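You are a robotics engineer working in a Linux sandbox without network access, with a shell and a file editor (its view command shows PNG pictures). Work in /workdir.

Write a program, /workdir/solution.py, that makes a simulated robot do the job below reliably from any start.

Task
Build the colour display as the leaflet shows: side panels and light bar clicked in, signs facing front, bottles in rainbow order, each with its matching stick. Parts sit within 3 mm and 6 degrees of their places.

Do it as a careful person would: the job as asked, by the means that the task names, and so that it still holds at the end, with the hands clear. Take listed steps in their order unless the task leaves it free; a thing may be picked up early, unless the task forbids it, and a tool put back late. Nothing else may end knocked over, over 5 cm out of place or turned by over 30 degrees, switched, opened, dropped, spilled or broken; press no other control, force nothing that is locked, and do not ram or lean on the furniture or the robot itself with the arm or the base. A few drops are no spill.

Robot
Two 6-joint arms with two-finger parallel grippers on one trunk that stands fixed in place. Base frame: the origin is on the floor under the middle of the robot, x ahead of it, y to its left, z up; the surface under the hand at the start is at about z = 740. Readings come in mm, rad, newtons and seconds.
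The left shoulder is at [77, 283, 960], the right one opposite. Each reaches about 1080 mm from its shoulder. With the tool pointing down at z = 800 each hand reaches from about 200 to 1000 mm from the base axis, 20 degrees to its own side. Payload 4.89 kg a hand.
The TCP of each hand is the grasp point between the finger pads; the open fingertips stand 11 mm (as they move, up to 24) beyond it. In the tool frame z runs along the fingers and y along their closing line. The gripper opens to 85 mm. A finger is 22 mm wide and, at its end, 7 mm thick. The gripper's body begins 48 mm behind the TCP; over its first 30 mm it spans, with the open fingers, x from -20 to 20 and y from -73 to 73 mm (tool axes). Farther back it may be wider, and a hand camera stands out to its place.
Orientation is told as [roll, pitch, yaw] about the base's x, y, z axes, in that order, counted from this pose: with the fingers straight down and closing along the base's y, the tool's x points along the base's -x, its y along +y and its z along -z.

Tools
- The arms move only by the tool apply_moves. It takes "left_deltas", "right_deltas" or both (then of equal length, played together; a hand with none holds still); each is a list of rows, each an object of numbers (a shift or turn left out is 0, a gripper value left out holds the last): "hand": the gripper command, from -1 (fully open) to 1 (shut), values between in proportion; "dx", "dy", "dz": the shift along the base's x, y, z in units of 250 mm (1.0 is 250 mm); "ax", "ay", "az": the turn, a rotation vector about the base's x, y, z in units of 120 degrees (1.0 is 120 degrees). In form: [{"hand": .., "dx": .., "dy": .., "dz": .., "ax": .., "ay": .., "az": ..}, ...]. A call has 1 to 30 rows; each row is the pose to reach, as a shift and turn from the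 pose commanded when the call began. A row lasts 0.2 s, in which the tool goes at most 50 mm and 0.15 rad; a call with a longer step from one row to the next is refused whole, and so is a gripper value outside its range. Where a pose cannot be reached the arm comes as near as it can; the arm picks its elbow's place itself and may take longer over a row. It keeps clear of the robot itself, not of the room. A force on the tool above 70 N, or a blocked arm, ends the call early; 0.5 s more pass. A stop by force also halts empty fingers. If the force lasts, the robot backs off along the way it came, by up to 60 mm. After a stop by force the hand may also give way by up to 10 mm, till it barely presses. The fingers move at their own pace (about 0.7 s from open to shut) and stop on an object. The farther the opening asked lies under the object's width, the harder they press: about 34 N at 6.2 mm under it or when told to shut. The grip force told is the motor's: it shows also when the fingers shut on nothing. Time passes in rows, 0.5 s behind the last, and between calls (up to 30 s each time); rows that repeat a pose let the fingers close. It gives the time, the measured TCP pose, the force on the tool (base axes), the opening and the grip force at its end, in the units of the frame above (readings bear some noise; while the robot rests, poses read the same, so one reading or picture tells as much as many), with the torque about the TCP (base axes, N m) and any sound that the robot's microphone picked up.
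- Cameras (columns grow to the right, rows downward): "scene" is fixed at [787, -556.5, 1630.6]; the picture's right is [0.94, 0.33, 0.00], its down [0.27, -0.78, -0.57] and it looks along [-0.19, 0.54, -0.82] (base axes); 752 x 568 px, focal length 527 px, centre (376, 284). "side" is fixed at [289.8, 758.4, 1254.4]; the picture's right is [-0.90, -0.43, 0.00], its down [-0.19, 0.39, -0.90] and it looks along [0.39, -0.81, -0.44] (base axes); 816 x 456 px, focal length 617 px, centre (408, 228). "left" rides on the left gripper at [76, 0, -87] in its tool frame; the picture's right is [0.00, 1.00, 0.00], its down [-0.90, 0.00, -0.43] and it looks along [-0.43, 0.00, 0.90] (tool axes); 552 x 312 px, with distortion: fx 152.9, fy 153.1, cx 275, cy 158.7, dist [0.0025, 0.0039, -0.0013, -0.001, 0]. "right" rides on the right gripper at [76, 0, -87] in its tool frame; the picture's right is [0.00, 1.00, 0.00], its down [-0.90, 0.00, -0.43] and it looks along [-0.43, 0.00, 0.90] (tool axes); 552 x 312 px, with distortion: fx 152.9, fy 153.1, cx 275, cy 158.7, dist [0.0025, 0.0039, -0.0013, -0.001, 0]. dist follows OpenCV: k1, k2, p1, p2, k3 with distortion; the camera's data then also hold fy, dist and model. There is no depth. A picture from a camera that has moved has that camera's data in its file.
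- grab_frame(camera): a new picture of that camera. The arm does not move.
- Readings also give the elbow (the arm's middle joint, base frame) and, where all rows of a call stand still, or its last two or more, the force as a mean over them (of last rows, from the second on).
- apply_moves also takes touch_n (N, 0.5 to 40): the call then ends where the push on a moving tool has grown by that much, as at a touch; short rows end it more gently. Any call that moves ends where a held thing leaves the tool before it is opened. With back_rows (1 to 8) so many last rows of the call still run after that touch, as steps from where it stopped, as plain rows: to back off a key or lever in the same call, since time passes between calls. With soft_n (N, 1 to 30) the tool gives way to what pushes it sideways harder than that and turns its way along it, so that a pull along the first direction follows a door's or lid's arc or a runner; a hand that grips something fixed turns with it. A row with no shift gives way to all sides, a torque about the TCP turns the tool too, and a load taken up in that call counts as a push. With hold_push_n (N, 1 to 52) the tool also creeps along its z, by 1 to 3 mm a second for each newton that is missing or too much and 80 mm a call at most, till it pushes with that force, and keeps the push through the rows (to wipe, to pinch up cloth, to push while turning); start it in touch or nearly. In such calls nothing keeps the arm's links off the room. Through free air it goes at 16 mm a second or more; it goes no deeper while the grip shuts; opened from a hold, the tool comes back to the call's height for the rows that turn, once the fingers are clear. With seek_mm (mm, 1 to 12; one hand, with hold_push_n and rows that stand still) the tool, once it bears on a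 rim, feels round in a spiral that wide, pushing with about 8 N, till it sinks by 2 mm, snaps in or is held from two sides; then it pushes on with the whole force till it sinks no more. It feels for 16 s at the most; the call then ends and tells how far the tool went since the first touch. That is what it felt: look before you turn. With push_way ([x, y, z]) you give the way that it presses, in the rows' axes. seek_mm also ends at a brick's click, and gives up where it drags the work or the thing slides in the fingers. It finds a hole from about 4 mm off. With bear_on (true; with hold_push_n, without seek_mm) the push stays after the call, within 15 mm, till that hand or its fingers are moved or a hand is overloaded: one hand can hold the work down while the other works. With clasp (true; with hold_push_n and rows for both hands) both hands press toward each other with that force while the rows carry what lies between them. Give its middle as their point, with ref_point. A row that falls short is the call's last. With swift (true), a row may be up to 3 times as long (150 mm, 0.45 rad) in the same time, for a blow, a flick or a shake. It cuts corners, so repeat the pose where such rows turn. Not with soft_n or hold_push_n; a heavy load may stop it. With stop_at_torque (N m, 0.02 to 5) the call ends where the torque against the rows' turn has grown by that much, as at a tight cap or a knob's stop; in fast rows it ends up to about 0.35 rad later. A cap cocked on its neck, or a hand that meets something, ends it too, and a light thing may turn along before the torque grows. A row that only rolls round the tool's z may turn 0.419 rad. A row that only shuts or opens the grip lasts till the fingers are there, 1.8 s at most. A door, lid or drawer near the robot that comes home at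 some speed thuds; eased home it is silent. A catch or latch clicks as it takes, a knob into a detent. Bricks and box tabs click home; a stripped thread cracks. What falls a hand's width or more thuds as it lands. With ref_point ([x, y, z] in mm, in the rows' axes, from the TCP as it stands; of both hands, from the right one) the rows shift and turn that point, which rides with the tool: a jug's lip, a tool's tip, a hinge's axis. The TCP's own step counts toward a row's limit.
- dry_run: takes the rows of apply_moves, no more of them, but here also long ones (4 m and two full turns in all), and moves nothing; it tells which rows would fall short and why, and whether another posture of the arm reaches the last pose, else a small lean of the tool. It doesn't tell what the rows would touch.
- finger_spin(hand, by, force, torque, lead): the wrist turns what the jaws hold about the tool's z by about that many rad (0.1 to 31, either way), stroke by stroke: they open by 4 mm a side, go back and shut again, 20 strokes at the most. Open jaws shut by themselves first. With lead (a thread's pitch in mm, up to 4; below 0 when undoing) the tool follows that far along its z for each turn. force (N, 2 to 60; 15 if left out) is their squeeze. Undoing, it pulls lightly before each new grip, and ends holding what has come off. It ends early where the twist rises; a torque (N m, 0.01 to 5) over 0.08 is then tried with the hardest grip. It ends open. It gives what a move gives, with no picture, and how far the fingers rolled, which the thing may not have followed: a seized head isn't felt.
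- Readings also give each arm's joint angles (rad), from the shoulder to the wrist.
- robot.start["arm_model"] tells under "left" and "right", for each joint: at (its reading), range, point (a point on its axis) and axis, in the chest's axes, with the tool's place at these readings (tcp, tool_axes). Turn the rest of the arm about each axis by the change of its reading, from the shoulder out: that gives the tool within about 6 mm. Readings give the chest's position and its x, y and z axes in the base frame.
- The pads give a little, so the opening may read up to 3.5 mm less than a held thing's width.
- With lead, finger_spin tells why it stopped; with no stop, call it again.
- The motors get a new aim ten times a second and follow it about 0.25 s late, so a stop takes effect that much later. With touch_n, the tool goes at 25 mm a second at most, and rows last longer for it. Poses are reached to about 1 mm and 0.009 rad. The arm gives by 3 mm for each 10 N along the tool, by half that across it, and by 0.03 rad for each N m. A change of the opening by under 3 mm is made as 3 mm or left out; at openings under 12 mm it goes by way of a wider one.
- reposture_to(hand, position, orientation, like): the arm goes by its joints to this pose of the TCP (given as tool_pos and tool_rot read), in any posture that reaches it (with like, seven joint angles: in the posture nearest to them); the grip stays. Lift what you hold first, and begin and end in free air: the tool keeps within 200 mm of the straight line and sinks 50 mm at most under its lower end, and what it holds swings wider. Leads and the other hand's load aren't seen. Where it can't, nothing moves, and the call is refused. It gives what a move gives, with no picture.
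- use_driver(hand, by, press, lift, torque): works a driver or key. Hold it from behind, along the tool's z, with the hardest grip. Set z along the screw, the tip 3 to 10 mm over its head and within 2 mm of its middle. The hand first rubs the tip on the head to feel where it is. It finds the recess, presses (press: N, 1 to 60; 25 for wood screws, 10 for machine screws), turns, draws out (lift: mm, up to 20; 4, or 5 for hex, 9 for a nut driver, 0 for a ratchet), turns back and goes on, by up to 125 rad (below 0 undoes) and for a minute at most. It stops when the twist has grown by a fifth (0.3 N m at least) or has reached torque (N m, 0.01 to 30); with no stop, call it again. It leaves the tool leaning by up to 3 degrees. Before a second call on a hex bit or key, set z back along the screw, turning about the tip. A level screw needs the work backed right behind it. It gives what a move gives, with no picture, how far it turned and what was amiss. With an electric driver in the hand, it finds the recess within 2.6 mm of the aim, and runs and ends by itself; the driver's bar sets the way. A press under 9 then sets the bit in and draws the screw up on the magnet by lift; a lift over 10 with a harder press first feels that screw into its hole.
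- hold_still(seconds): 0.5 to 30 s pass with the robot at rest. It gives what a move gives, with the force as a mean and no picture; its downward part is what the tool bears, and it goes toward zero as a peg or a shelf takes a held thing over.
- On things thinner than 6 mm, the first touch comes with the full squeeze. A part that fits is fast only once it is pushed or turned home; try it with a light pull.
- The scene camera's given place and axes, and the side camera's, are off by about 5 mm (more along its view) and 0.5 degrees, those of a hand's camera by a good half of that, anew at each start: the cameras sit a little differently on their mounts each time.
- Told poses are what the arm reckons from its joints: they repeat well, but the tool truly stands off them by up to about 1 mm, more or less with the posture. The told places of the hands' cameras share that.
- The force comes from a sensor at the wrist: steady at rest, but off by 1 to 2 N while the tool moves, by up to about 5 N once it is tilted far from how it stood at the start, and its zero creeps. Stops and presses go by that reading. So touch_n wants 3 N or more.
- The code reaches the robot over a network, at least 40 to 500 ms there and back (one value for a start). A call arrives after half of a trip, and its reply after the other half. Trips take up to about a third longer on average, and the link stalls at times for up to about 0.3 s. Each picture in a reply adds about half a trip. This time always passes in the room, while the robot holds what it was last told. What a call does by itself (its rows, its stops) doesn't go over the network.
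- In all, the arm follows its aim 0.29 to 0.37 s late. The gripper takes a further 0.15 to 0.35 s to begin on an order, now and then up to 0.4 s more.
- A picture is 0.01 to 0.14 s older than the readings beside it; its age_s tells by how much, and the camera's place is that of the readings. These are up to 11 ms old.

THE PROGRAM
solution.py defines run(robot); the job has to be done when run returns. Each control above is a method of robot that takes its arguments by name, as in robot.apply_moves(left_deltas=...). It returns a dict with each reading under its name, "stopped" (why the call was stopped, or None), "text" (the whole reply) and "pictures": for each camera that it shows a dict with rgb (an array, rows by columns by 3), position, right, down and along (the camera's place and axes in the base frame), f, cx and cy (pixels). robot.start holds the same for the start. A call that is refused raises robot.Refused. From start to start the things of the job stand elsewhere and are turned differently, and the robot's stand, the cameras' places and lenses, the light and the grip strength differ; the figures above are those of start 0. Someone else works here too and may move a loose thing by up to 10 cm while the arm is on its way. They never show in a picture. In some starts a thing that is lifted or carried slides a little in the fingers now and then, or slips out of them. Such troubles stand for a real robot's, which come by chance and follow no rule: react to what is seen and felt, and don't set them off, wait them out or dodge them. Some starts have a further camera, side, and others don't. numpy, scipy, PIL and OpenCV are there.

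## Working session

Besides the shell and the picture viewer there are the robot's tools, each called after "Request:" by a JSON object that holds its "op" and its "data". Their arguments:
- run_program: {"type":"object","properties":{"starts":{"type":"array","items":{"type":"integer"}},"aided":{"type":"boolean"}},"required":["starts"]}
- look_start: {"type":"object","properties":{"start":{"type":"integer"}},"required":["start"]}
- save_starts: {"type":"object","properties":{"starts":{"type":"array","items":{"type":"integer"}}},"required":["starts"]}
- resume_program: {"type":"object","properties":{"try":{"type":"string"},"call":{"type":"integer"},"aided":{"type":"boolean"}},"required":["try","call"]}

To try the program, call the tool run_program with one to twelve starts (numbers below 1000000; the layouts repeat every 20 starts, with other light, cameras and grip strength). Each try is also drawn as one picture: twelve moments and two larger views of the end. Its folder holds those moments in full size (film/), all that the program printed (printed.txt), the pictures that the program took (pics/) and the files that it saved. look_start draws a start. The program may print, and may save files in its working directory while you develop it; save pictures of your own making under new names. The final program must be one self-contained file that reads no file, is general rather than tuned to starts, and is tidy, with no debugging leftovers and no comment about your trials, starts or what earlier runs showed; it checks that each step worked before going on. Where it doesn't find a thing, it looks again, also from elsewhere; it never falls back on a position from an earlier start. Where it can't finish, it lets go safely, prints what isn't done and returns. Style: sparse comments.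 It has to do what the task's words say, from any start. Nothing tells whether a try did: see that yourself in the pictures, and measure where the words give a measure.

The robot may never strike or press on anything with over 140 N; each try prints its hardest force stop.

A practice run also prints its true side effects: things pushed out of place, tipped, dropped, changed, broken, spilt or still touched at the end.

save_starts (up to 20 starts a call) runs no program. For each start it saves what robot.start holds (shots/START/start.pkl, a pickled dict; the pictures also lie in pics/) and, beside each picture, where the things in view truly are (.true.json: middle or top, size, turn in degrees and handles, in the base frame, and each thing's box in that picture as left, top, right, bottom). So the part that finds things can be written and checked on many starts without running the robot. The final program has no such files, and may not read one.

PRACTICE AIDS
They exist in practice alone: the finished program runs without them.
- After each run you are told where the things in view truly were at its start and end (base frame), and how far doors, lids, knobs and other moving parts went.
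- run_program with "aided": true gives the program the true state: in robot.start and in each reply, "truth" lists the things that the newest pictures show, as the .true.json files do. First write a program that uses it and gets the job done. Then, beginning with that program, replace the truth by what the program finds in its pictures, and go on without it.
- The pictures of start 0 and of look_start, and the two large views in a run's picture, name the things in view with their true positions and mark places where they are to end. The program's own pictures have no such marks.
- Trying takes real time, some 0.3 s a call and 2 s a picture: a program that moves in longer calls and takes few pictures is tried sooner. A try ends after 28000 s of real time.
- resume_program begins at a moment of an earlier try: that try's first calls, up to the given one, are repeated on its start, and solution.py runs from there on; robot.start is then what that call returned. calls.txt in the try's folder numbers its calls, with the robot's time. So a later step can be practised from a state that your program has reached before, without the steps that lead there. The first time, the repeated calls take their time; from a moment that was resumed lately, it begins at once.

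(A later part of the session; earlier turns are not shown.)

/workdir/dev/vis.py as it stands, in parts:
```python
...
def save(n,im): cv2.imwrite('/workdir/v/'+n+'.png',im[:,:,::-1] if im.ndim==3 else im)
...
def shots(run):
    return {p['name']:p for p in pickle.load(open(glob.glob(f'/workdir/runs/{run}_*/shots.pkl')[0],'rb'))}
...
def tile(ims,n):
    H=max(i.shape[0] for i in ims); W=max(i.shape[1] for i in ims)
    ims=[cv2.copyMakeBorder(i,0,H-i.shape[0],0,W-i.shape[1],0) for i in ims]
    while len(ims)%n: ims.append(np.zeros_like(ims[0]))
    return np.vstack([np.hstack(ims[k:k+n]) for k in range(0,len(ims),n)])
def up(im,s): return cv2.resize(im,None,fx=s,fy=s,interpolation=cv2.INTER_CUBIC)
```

```bash
cd /workdir; ls; ls dev runs v | head -150; wc -l dev/*.py
```

```text
dev
pics
runs
shots
solution.py
start0
v
dev:
ba.npy
ba.py
cal4.py
e1.py
lib0.py
lib1.py
vis.py

runs:
002_start4
003_start4
004_start4
005_start4
006_start4
006_start5
006_start6
007_start4
008_start4
008_start5
009_start13
009_start18
009_start2
009_start9

v:
a.png
b.png
sc0.png
sc12.png
sc16.png
sc4.png
sc8.png
starts.txt
  108 dev/ba.py
   11 dev/cal4.py
   38 dev/e1.py
   35 dev/lib0.py
   36 dev/lib1.py
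   55 dev/vis.py
  283 total
```

```bash
cd /workdir; cat dev/lib0.py dev/lib1.py dev/vis.py
```

```text
import numpy as np, pickle, cv2
from scipy.spatial.transform import Rotation as Rot
R0=np.diag([-1.,1,-1])
def rot(roll=0,pitch=0,yaw=0): return Rot.from_euler('xyz',[roll,pitch,yaw],degrees=True).as_matrix()@R0
class Arm:
    def __init__(s,robot,side):
        s.robot=robot; s.side=side; s.hand=-1.; s.take(robot.start); s.cp=s.p.copy(); s.cR=s.R.copy()
    def take(s,r):
        s.r=r; s.p=np.array(r[s.side+'_tool_pos'],float); s.R=Rot.from_euler('xyz',r[s.side+'_tool_rot']).as_matrix()@R0
        s.F=np.array(r[s.side+'_wrist_force'],float); s.w=r[s.side+'_width']
    def call(s,rows,**k):
        r=s.robot.apply_moves(**{s.side+'_deltas':rows},**k); s.take(r); return r
    def go(s,p=None,R=None,step=45,w=None,hold=0,**k):
        p=s.cp if p is None else np.array(p,float); R=s.cR if R is None else R
        d=p-s.cp; v=Rot.from_matrix(R@s.cR.T).as_rotvec()
        n=int(max(1,np.ceil(np.linalg.norm(d)/step),np.ceil(np.linalg.norm(v)/0.14)))
        n=min(n,30-hold)
        if w is not None: s.hand=float(np.clip(1-2*w/85,-1,1))
        rows=[]
        for i in list(range(1,n+1))+[n]*hold:
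            a=d*i/n/250; b=v*i/n/np.radians(120)
            rows.append(dict(hand=s.hand,dx=a[0],dy=a[1],dz=a[2],ax=b[0],ay=b[1],az=b[2]))
        r=s.call(rows,**k)
        if r['stopped'] or k.get('hold_push_n'):
            s.cp=s.p.copy(); s.cR=s.R.copy()
        else: s.cp=p; s.cR=R
        return r
SH=[]
def snap(robot,arm,name,cam=None):
    r=robot.grab_frame(camera=cam or arm.side)
    p=dict(r['pictures'][cam or arm.side]); p['name']=name; p['tp']=arm.p.copy(); p['tR']=arm.R.copy(); p['cam']=cam or arm.side; p['w']=arm.w
    SH.append(p); return p
def dump(): pickle.dump(SH,open('shots.pkl','wb'))
CAM=np.array([76.,0,-87])
def camgo(a,c,R,**k): return a.go(np.array(c,float)-R@CAM,R,**k)
def tip(w): return np.sqrt(57.5**2-(w/2-5.5)**2)-33
np.set_printoptions(precision=2,suppress=True,linewidth=170)
LOG=open('log.txt','w')
def log(*a): print(*a,file=LOG,flush=True)
def extra(r):
    return [l[:60] for l in r['text'].split('\n') if not l.startswith(('left','right','chest','t:'))]
def st(a,n): log(n,a.r['t'],a.p,np.degrees(a.r[a.side+'_tool_rot']),'F',a.F,'w',a.w,a.r[a.side+'_grasp_force'],*extra(a.r))
def go(a,p=None,R=None,**k):
    r=a.go(p,R,**k)
    if r['stopped']: st(a,'STOP')
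    log('      err',a.p-a.cp,Rot.from_matrix(a.R@a.cR.T).as_rotvec()*1000)
    return r
def rel(a,d=(0,0,0),**k):
    R=a.cR; p=a.cp+np.array(d,float); r=a.go(p,**k); a.cR=R; a.cp[:2]=p[:2]; return r
def pick(a,p,R,wo,wc=0,up=90):
    p=np.array(p,float)
    go(a,[a.cp[0],a.cp[1],max(a.cp[2],p[2]+up)])
    go(a,p+[0,0,up],R,w=wo); go(a,p,step=25); rel(a,w=wc); st(a,'grip')
    rel(a,[0,0,20],step=5); st(a,'lift'); go(a,p+[0,0,up])
def put(a,p,R,depth,up=90,tn=4,foot=60):
    p=np.array(p,float)
    go(a,p+[0,0,up],R); p=p-(a.R-R)@[0,0,foot]
    go(a,p+[0,0,depth+4],step=25); st(a,'hover')
    r=rel(a,[0,0,-depth-10],step=2,touch_n=tn); st(a,'touch'); log('    dz',a.p[2]-p[2])
    return a.p[2]-p[2]
def push(a,f):
    rel(a,hold=8,hold_push_n=f); st(a,'push')
def letgo(a,wo,up=70):
    rel(a,w=wo); st(a,'open'); go(a,a.cp+[0,0,up],step=20)
def sync(a,R=None):
    R=a.cR if R is None else R; p=a.p+[0,0,3]
    r=a.robot.reposture_to(hand=a.side,position=list(p),orientation=list(Rot.from_matrix(R@R0.T).as_euler('xyz')),like=a.r[a.side+'_joint angles']); a.cp=p; a.cR=R; a.take(r)
def truth(robot,word):
    r=robot.grab_frame(camera='scene')
    for t in r['truth']:
        if word in t['name']: log('   truth',t['name'],t['centre'],t['size'],t['yaw'],t['tilt'],t['foot_top_z'])
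import numpy as np, cv2, pickle, json, glob
def Kd(p):
    return np.array([[p['f'],0,p['cx']],[0,p.get('fy',p['f']),p['cy']],[0,0,1.]]), np.array(p.get('dist',[0]*5),float)
def RC(p): return np.array([p['right'],p['down'],p['along']],float), np.array(p['position'],float)
def proj(p,X):
    X=np.asarray(X,float); R,C=RC(p); K,d=Kd(p)
    c=(X-C)@R.T; x=c[...,0]/c[...,2]; y=c[...,1]/c[...,2]; r2=x*x+y*y
    s=1+d[0]*r2+d[1]*r2*r2+d[4]*r2**3
    xd=x*s+2*d[2]*x*y+d[3]*(r2+2*x*x); yd=y*s+d[2]*(r2+2*y*y)+2*d[3]*x*y
    uv=np.stack([K[0,0]*xd+K[0,2],K[1,1]*yd+K[1,2]],-1); uv[c[...,2]<=0]=-1000
    return uv
def ray(p,uv):
    R,C=RC(p); K,d=Kd(p)
    n=cv2.undistortPoints(np.array(uv,float).reshape(-1,1,2),K,d).reshape(-1,2)
    v=np.c_[n,np.ones(len(n))]@R
    return C,v/np.linalg.norm(v,axis=1)[:,None]
def onz(p,uv,z):
    C,v=ray(p,uv); return C+v*((z-C[2])/v[:,2])[:,None]
def tri(obs):
    A=np.zeros((3,3));b=np.zeros(3)
    for p,uv in obs:
        C,v=ray(p,[uv]); M=np.eye(3)-np.outer(v[0],v[0]); A+=M; b+=M@C
    return np.linalg.solve(A,b)
def plane(p,o,u,v,W,H,s):
    g=np.stack(np.meshgrid(np.arange(int(W*s))/s,np.arange(int(H*s))/s),-1)
    X=np.array(o,float)+g[...,:1]*np.array(u,float)+g[...,1:]*np.array(v,float)
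    uv=proj(p,X).astype(np.float32)
    return cv2.remap(p['rgb'],uv[...,0],uv[...,1],cv2.INTER_CUBIC)
def top(p,x0,x1,y0,y1,z,s=2,grid=0,O=(0,0)):
    im=plane(p,[x1+O[0],y1+O[1],z],[0,-1,0],[-1,0,0],y1-y0,x1-x0,s).copy()
    if grid: marks(im,y1,-1,x1,-1,s,grid)
    return im
def marks(im,u0,us,v0,vs,s,grid):
    H,W=im.shape[:2]; ov=im.copy()
    for k in range(-2000//grid,2000//grid):
        c=int(round((k*grid-u0)*us*s)); r=int(round((k*grid-v0)*vs*s))
        if 0<=c<W: cv2.line(ov,(c,0),(c,H),(0,255,0),1)
        if 0<=r<H: cv2.line(ov,(0,r),(W,r),(0,255,0),1)
    im[:]=cv2.addWeighted(im,.75,ov,.25,0)
    for k in range(-2000//grid,2000//grid):
        c=int(round((k*grid-u0)*us*s)); r=int(round((k*grid-v0)*vs*s))
        if 0<=c<W: cv2.putText(im,str(k*grid),(c+1,10),0,.35,(255,60,0),1)
        if 0<=r<H: cv2.putText(im,str(k*grid),(0,r-1),0,.35,(255,60,0),1)
def save(n,im): cv2.imwrite('/workdir/v/'+n+'.png',im[:,:,::-1] if im.ndim==3 else im)
def start(i): return pickle.load(open(f'/workdir/shots/{i}/start.pkl','rb'))
def shots(run):
    return {p['name']:p for p in pickle.load(open(glob.glob(f'/workdir/runs/{run}_*/shots.pkl')[0],'rb'))}
def pic(path):
    p=json.load(open(path[:-4]+'.json')); p['rgb']=cv2.imread(path)[:,:,::-1].copy(); return p
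def tile(ims,n):
    H=max(i.shape[0] for i in ims); W=max(i.shape[1] for i in ims)
    ims=[cv2.copyMakeBorder(i,0,H-i.shape[0],0,W-i.shape[1],0) for i in ims]
    while len(ims)%n: ims.append(np.zeros_like(ims[0]))
    return np.vstack([np.hstack(ims[k:k+n]) for k in range(0,len(ims),n)])
def up(im,s): return cv2.resize(im,None,fx=s,fy=s,interpolation=cv2.INTER_CUBIC)
```

```bash
cd /workdir; cat dev/ba.py; cat dev/cal4.py; cat dev/e1.py
```

```text
from vis import *
from scipy.spatial.transform import Rotation as Rot
from scipy.optimize import least_squares
from scipy.ndimage import gaussian_filter1d
import sys
S=shots('004')
def tip(w): return np.sqrt(57.5**2-(w/2-5.5)**2)-33
def hulls(w):
    t=tip(w); h=w/2; out=[]
    def ex(pts,x): return np.array([[s*x,y,z] for y,z in pts for s in(-1,1)],float)
    for s in(-1,1):
        out.append(ex([(s*h,t),(s*(h+7),t),(s*(h+12),t-6),(s*(h+12),t-42),(s*h,t-42)],11.5))
        out.append(ex([(s*h,t-39),(s*(h+14),t-39),(s*(h+31),t-46),(s*(62+h/4),-62-h/2),(s*5,-80)],20))
    out.append(ex([(-20,-47),(20,-47),(40,-80),(-40,-80)],20))
    return out
def gmask(p):
    m=np.zeros(p['rgb'].shape[:2],np.uint8)
    for H in hulls(p['w']):
        uv=proj(p,H@p['tR'].T+p['tp']); cv2.fillConvexPoly(m,cv2.convexHull(uv.astype(np.int32)),1)
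    return cv2.dilate(m,np.ones((15,15),np.uint8))
def rect(cx,cy,a,b,sgn,r=0,st=3):
    P=[];N=[]
    for n,(l,o) in [((1,0),(b,a)),((-1,0),(b,a)),((0,1),(a,b)),((0,-1),(a,b))]:
        n=np.array(n,float); t=np.array([-n[1],n[0]]); 
        for s in RS[(round(l0[0]),round(l0[1]),abs(int(n[0])))]:
            P.append([cx,cy]+n*o+t*s); N.append(n*sgn)
    return P,N
F={'B':[('o',0,0,70,145,9)]+[('c',-26,y,13.5) for y in(117,47,-23,-93)]+[('r',-26,y,1.75,4.5) for y in(84,14,-56,-126)]+[('r',-59,0,2,90.5)]+[('r',40,y,18,3.25) for y in(128,-128)]+[('c',40,y,3) for y in(70,-70)],
   'S':[('o',0,0,28,145,6)]+[('c',-9,y,13.5) for y in(83,15,-53)]+[('r',-9,y,1.75,4.5) for y in(51,-17,-85)]+[('r',18,0,2.5,61)]+[('r',0,y,11,3.5) for y in(128,-128)]}
P=[];N=[];J=[];OB=[];names=[];x0=[];KIND=[]
for ob,fs in F.items():
    for f in fs:
        k=len(x0)
        if f[0]=='c':
            x0+=list(f[1:4]); names.append((ob,f[0],k,3))
            for a in np.linspace(0,2*np.pi,int(max(8,f[3]*2)),endpoint=False):
                n=np.array([np.cos(a),np.sin(a)]); P.append(np.array(f[1:3])+n*f[3]); N.append(-n); J.append((k,k+2,n)); OB.append(ob=='S'); KIND.append(0)
        else:
            x0+=list(f[1:5]); names.append((ob,f[0],k,4)); r=f[5] if f[0]=='o' else 1.5
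            for n in [(1,0),(-1,0),(0,1),(0,-1)]:
                ax=0 if n[0] else 1; n=np.array(n,float); t=np.array([-n[1],n[0]]); l=f[4-ax]-r
                for s in (np.linspace(-l,l,int(l/(3 if f[0]=='o' else 1.5))+1) if l>1.5 else [0]):
                    P.append(np.array(f[1:3])+n*f[3+ax]+t*s); N.append(n if f[0]=='o' else -n); J.append((k,k+2+ax,n)); OB.append(ob=='S'); KIND.append(f[0]=='o')
P=np.array(P);N=np.array(N);OB=np.array(OB);x0=np.array(x0,float);KIND=np.array(KIND,bool)
K0=np.array([j[0] for j in J]);K1=np.array([j[1] for j in J]);KN=np.array([j[2] for j in J])
V=[S[k] for k in S if k[1] in 'bs' and k[0] in 'lr']+[S[k] for k in('lp1','lp3')]
for p in V: p['m']=gmask(p); p['g']=p['rgb'].astype(np.float32).mean(2)
# params: 2*(6 handeye+5 intr+1 bias), 2*4 pose, feats, per view 3
n0=32; nf=len(x0)
def cam(p,x,i=None):
    q=dict(p); h=x[:12] if p['cam']=='left' else x[12:24]
    R,C=RC(p); R=Rot.from_rotvec(h[3:6]/100).as_matrix()@R
    q['position']=C+p['tR']@h[:3]
    if i is not None: q['position']=q['position']+x[n0+nf+3*i:n0+nf+3*i+3]
    q['right'],q['down'],q['along']=R
    q['f']=p['f']+h[6];q['fy']=p['fy']+h[6];q['cx']=p['cx']+h[7];q['cy']=p['cy']+h[8];q['dist']=p['dist']+[h[9]/100,h[10]/100,0,0,0]
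    return q,h[11]
def world(x):
    d=x[n0:n0+nf]; Q=P+np.c_[d[K0],d[K0+1]]+d[K1][:,None]*KN
    o=np.where(OB[:,None],np.array([679,-100,763,0])+x[28:32],np.array([545,-100,765,0])+x[24:28]); c,s=np.cos(o[:,3]/100),np.sin(o[:,3]/100)
    return np.c_[c*Q[:,0]-s*Q[:,1]+o[:,0],s*Q[:,0]+c*Q[:,1]+o[:,1],o[:,2]]
def measure(q,X,rng):
    N3=np.c_[N,np.zeros(len(N))]; T3=np.c_[-N[:,1],N[:,0],np.zeros(len(N))]
    uv=proj(q,X); t=proj(q,X+.1*T3)-uv; t/=np.linalg.norm(t,axis=1)[:,None]+1e-9; n=np.c_[t[:,1],-t[:,0]]
    sc=((proj(q,X+.1*N3)-uv)*n).sum(1)*10; n*=np.sign(sc)[:,None]
    ok=(uv[:,0]>6)&(uv[:,0]<545)&(uv[:,1]>6)&(uv[:,1]<305)&(abs(sc)>.45)
    ok&=~(KIND&(((q['position']-X)*N3).sum(1)>-3))
    ok[ok]&=q['m'][uv[ok,1].astype(int),uv[ok,0].astype(int)]==0
    idx=np.where(ok)[0]; s=np.arange(-rng-1,rng+1.01,.25)
    pr=0
    for o in(-.7,0,.7):
        G=(uv[idx,None]+s[None,:,None]*n[idx,None]+o*t[idx,None]).astype(np.float32)
        pr=pr+cv2.remap(q['g'],G[...,0],G[...,1],cv2.INTER_CUBIC)/3
    g=-gaussian_filter1d(pr,2,axis=1,order=1)*4
    j=g[:,4:-4].argmax(1)+4; r=np.arange(len(idx)); a,b,c=g[r,j-1],g[r,j],g[r,j+1]
    good=(b>8)&(b>=a)&(b>=c); off=s[j]+.25*.5*(a-c)/(a-2*b+c-1e-9)
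    return idx[good],(uv[idx]+off[:,None]*n[idx])[good],n[idx][good]
def solve(x,rng,sig):
    X=world(x); M=[measure(cam(p,x,i)[0],X,rng) for i,p in enumerate(V)]
    free=np.where(sig>0)[0]
    def res(x,split=False):
        X=world(x); out=[]
        for i,(p,(idx,uv,n)) in enumerate(zip(V,M)):
            q,b=cam(p,x,i); out.append(((proj(q,X[idx])-uv)*n).sum(1)+b)
        return out if split else np.concatenate(out)
    for it in range(3):
        r=res(x); Jm=np.stack([(res(x+1e-3*np.eye(len(x))[k])-r)/1e-3 for k in free],1)
        w=1/(1+(r/(rng/8))**2)/1.0
        x=x.copy(); x[free]-=np.linalg.solve(Jm.T@(Jm*w[:,None])+np.diag(1/sig[free]**2),Jm.T@(w*r)+x[free]/sig[free]**2)
    r=res(x); print('n',len(r),'mad',np.median(abs(r))*1.48); return x
if __name__=='__main__':
    np.set_printoptions(precision=2,suppress=True,linewidth=160)
    x=np.zeros(n0+nf+3*len(V)); sig=np.zeros(len(x)); sig[[0,1,2,3,4,5,11,12,13,14,15,16,17,23]]=5; sig[24:32]=10
    for rng in(6,4,3,2): x=solve(x,rng,sig)
    sig[n0:n0+nf]=2
    for n in names:
        if n[1]=='o': sig[n0+n[2]:n0+n[2]+2]=0
    for rng in(2,2): x=solve(x,rng,sig)
    print(x[:12],x[12:24],x[24:32],sep='\n')
    sig[n0+nf:]=.3
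    for rng in(2,2): x=solve(x,rng,sig)
    print(x[:12],x[12:24],x[24:32],sep='\n')
    sig[6:11]=3; sig[18:23]=3
    for rng in(2,2): x=solve(x,rng,sig)
    print(x[:12],x[12:24],x[24:32],sep='\n')
    for ob,k,i,n in names: print(ob,k,(x0+x[n0:n0+nf])[i:i+n])
    for i,p in enumerate(V): print(p['name'],x[n0+nf+3*i:n0+nf+3*i+3],end='; ')
    np.save('ba.npy',x)
from ba import *
x=np.load('ba.npy')
C={k:cam(p,x)[0] for k,p in S.items() if p['cam']!='scene'}
O=np.array([546.8,-99.5,0])
def gam(im,g=.7): return (255*(im/255.)**g).astype(np.uint8)
def xz(p,y,x0,x1,z0,z1,s=6,g=10,O=O):
    im=gam(plane(p,O+[x0,y,z1],[1,0,0],[0,0,-1],x1-x0,z1-z0,s)); marks(im,x0,1,z1,-1,s,g); return im
def yz(p,x,y0,y1,z0,z1,s=6,g=10,O=O):
    im=gam(plane(p,O+[x,y1,z1],[0,-1,0],[0,0,-1],y1-y0,z1-z0,s)); marks(im,y1,-1,z1,-1,s,g); return im
def xy(p,z,x0,x1,y0,y1,s=6,g=10,O=O):
    im=gam(top(p,x0,x1,y0,y1,z,s,0,O)); marks(im,y1,-1,x1,-1,s,g); return im
def run(robot):
  try:
    L=Arm(robot,'left'); Rr=Arm(robot,'right')
    h=[t for t in robot.start['truth'] if t['name']=='header sign'][0]['centre']
    B=np.array([h[0]-148.2,h[1]+278.45,0.]); log(B)
    for a in (L,Rr): sync(a,rot())
    def v(a,name,p,yaw,pitch=0,roll=0,w=None):
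        r=a.go(B+[0,0,765]+np.array(p),rot(roll,pitch,yaw),hold=2,w=w)
        if r['stopped'] or abs(a.p-a.cp).max()>1.5: log(name,r['stopped'],a.p-a.cp)
        snap(robot,a,a.side[0]+name)
    go(Rr,B+[-50,-400,1000])
    for a,s in((L,1),(Rr,-1)):
        v(a,'c0',[0,s*100,200],0,15,w=0)
        v(a,'c1',[0,s*30,80],0,25)
        v(a,'c2',[10,s*-20,70],0,-25)
        v(a,'c3',[0,60,75],90)
        v(a,'c4',[0,-60,75],-90)
        v(a,'c5',[90,s*80,160],0,10)
        v(a,'c6',[90,s*270,160],0,0)
        v(a,'c7',[-30,s*200,140],0,-10)
        v(a,'c8',[-30,s*350,140],0,-10)
    a=Rr
    for n,s,d,pit,sh in (('red',(-66,-333),(-26,-126,756),-1.7,0),('purple',(-16,-310),(-26,-56,756),-1.7,1),('blue',(-16,-218),(-26,14,756),-2.7,1),('green',(-66,-287),(-26,84,756),-2.7,2)):
        pick(a,B+[*s,828],rot(),30,up=110)
        camgo(L,B+[d[0]-110,d[1]+190,775+170],rot(-20,0,0))
        R=rot(0,pit); p=B+d+np.array([1.3,0,0])-R@[0,0,79]
        go(a,p+[0,0,100],R); go(a,p+[0,0,22],hold=2); snap(robot,L,n+'obs'); snap(robot,a,n+'k')
        dz=put(a,p,R,9,up=20,foot=79)
        if dz>5:
            rel(a,hold=3,hold_push_n=5,seek_mm=3); st(a,'seek')
        if sh: rel(a,[sh,0,1],step=.5); st(a,'wall')
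        truth(robot,n+' tester stick')
        letgo(a,26,110); sync(a,rot()); snap(robot,L,n+'done'); snap(robot,a,n+'done0'); truth(robot,n+' tester stick')
    go(a,B+[-50,-400,1100]); go(L,B+[-50,400,1100])
    truth(robot,'stick')
    robot.hold_still(seconds=30); robot.hold_still(seconds=30)
    truth(robot,'stick')
  finally: dump()
```

View /workdir/start0/pics/000_scene.png

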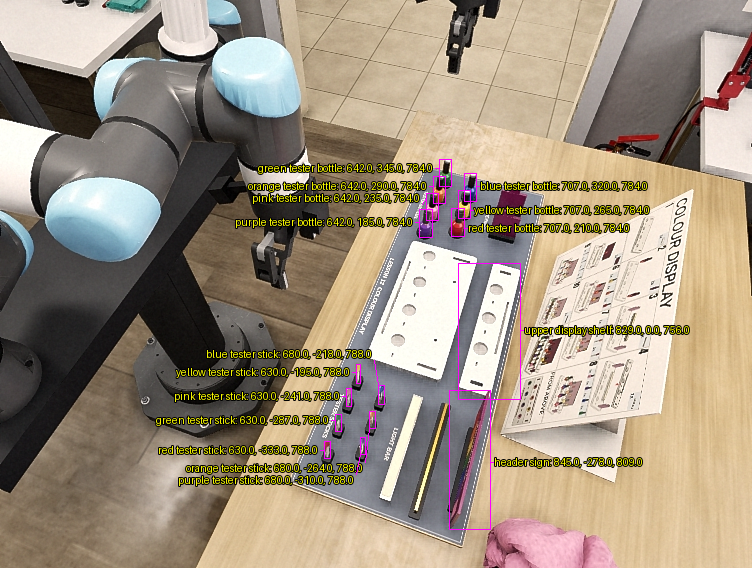

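```bash
cd /workdir/dev; cat > t.py <<'E'
from vis import *
S={p['name']:p for p in pickle.load(open('/workdir/runs/009_start13/shots.pkl','rb'))}
print(list(S))
save('a',tile([S['lc%d'%i]['rgb'][::-1,::-1] for i in range(9)],3))
save('b',tile([S['rc%d'%i]['rgb'][::-1,::-1] for i in range(9)],3))
E
python3 t.py
```

```text
['lc0', 'lc1', 'lc2', 'lc3', 'lc4', 'lc5', 'lc6', 'lc7', 'lc8', 'rc0', 'rc1', 'rc2', 'rc3', 'rc4', 'rc5', 'rc6', 'rc7', 'rc8', 'redobs', 'redk', 'reddone', 'reddone0', 'purpleobs', 'purplek', 'purpledone', 'purpledone0', 'blueobs', 'bluek', 'bluedone', 'bluedone0', 'greenobs', 'greenk', 'greendone', 'greendone0']
```

View /workdir/v/a.png

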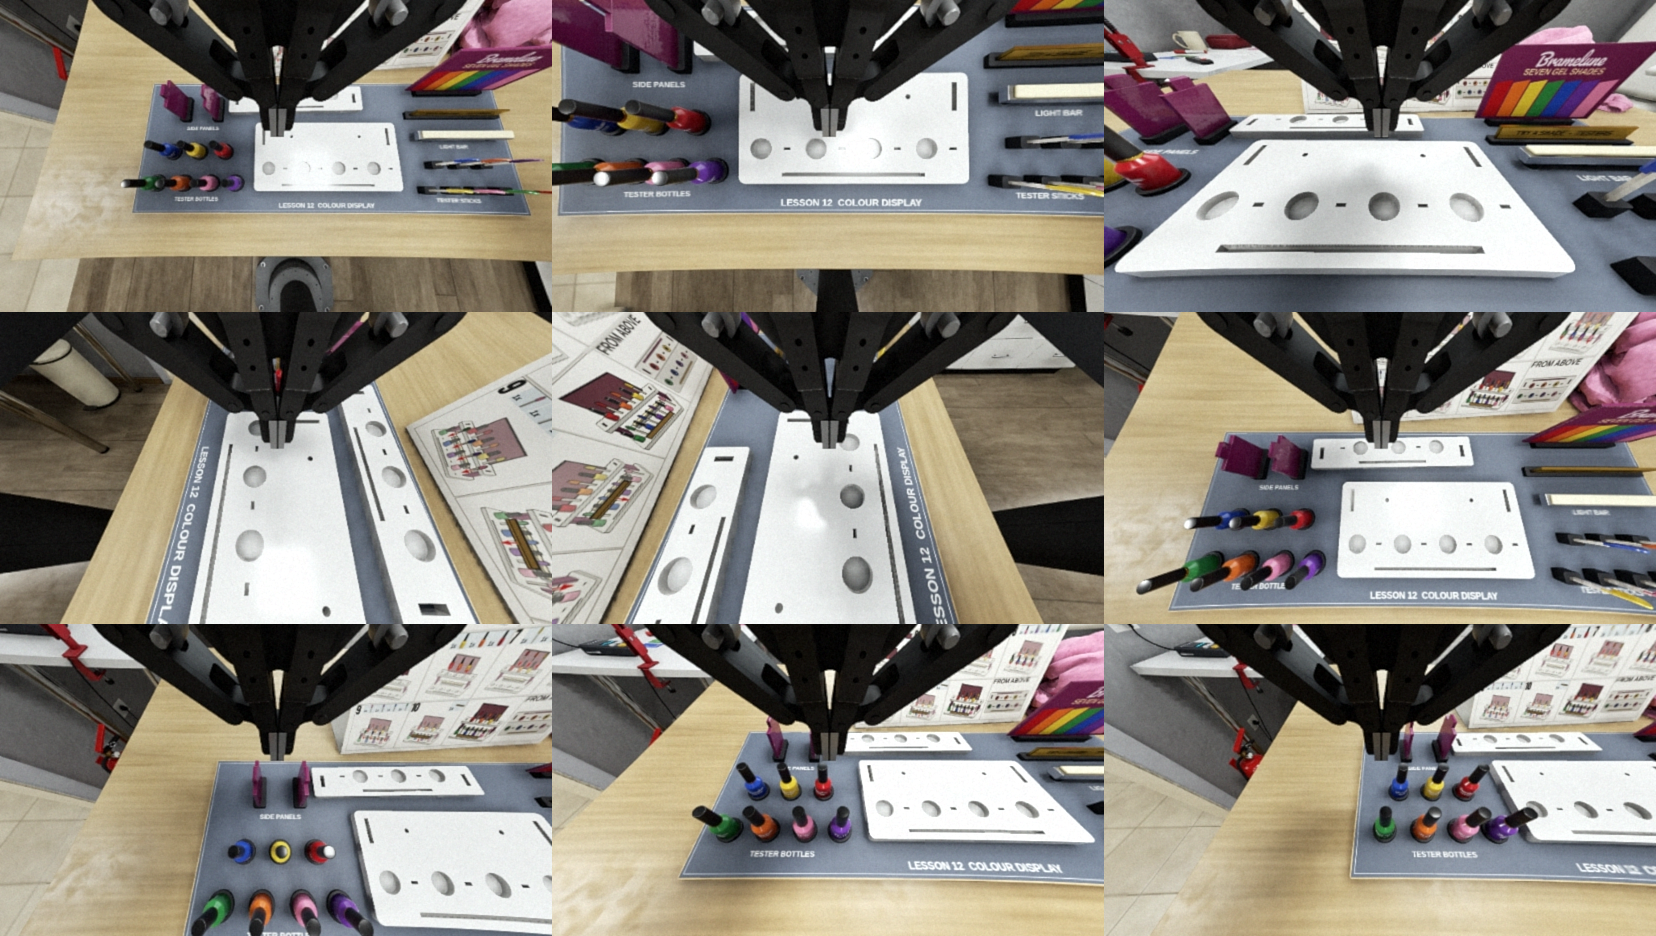

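View /workdir/v/b.png

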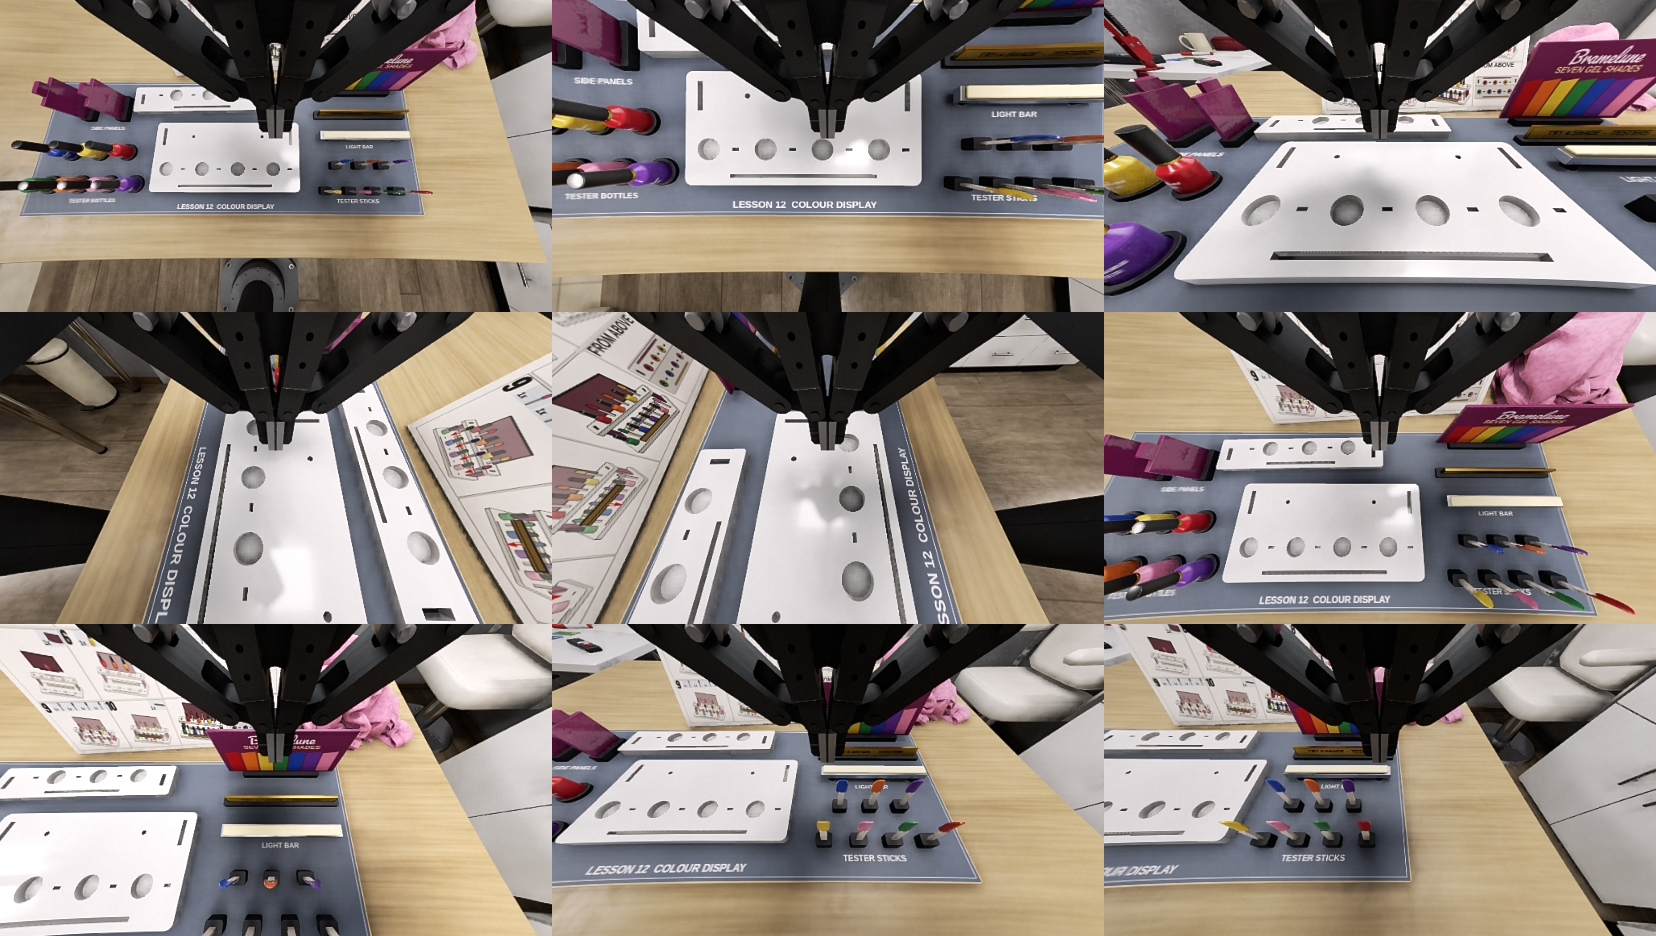

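```bash
cd /workdir; head -20 runs/009_start9/log.txt | cut -c1-200; head -12 runs/009_start9/calls.txt | cut -c1-200; python3 - <<'E'
import json,glob
for i in range(20):
    T={}
    for f in glob.glob(f'/workdir/shots/{i}/**/*.true.json',recursive=True):
        d=json.load(open(f))
        d=d if isinstance(d,list) else d.get('things',d)
        for t in d: T[t['name']]=t
    h=T.get('header sign')
    print(i,h and [round(h['centre'][0]-148.2),round(h['centre'][1]+278.45),h['centre'][2]],end='; ')
print(); print(T['red tester stick']); print(T['red tester bottle']); print(T['upper display shelf']); print(T['header sign'])
E
```

```text
[ 696.8  -149.55    0.  ]
      err [0.2  0.35 0.3 ] [2. 0. 0.]
c1 None [-2.    6.85  9.4 ]
c2 None [-1.6   7.05  9.5 ]
c3 None [-1.5   6.85  9.6 ]
c4 None [-2.    7.55  9.5 ]
c5 None [-14.6   -9.75  -1.3 ]
c6 None [-14.3   -9.25  -1.8 ]
c7 None [-14.4   -9.85  -1.3 ]
c8 None [-14.1   -9.55  -1.4 ]
      err [-0.3  -0.15 -0.1 ] [ 1.97 -1.47 -1.65]
      err [-0.2  -0.25  0.7 ] [-2. -5. -2.]
      err [0.1  0.25 0.  ] [ 0.  2. -2.]
grip 60.8 [ 630.9 -482.3  827.9] [ 0.    0.   -0.11] F [-0.7  0.1  0.6] w 14.0 35.9
lift 62.3 [ 630.7 -482.1  848.1] [ 0.    0.11 -0.11] F [-0.1  0.3 -0.3] w 14.0 35.6
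      err [-0.1   0.45  0.  ] [ 0.  2. -2.]
      err [-0.16  0.85 -0.07] [-1.    3.67 -2.03]
      err [0.34 0.25 0.03] [ 0.    0.67 -4.  ]
      err [ 0.34  0.15 -0.17] [ 0.    0.67 -4.  ]
      err [ 0.49  0.14 -0.37] [ 0.    0.67 -4.  ]
1 1.6 s reposture_to
2 2.5 s reposture_to
3 3.7 s apply_moves
4 5.8 s apply_moves
5 5.8 s grab_frame
6 7.5 s apply_moves
7 7.6 s grab_frame
8 10.1 s apply_moves
9 10.2 s grab_frame
10 13.7 s apply_moves
11 13.8 s grab_frame
12 19.5 s apply_moves
0 [697, 0, 809.0]; 1 [697, -50, 809.0]; 2 [697, 50, 809.0]; 3 [647, -50, 809.0]; 4 [547, -100, 809.0]; 5 [597, -50, 809.0]; 6 [597, -150, 809.0]; 7 [647, 0, 809.0]; 8 [597, -100, 809.0]; 9 [697, -150, 809.0]; 10 [597, -100, 809.0]; 11 [597, -100, 809.0]; 12 [697, -100, 809.0]; 13 [647, 0, 809.0]; 14 [647, -100, 809.0]; 15 [647, 0, 809.0]; 16 [697, -50, 809.0]; 17 [697, 0, 809.0]; 18 [647, -100, 809.0]; 19 [697, -50, 809.0]; 
{'name': 'red tester stick', 'centre': [630.0, -383.0, 788.0], 'size': [14.0, 5.0, 79.0], 'yaw': -90.0, 'tilt': 1, 'foot_top_z': [749.0, 828.0]}
{'name': 'red tester bottle', 'centre': [707.0, 160.0, 784.0], 'size': [26.0, 26.0, 70.0], 'yaw': -115.0, 'tilt': 0, 'foot_top_z': [749.0, 819.0], 'box': [214, 118, 233, 135]}
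{'name': 'upper display shelf', 'centre': [829.0, -50.0, 756.0], 'size': [290.0, 56.0, 14.0], 'yaw': -90.0, 'tilt': 0, 'foot_top_z': [749.0, 763.0], 'box': [85, 160, 211, 182]}
{'name': 'header sign', 'centre': [845.0, -328.0, 809.0], 'size': [190.0, 4.0, 114.0], 'yaw': -90.0, 'tilt': 0, 'foot_top_z': [751.0, 866.0], 'box': [-17, 176, 79, 209]}
```

```bash
cd /workdir/dev; cat > t.py <<'E'
from vis import *
S={p['name']:p for p in pickle.load(open('/workdir/runs/009_start13/shots.pkl','rb'))}
save('a',tile([up(S[k]['rgb'][::-1,::-1],1.4) for k in('blueobs','bluek','bluedone','bluedone0')],2))
E
python3 t.py
```

```text
(no output)
```

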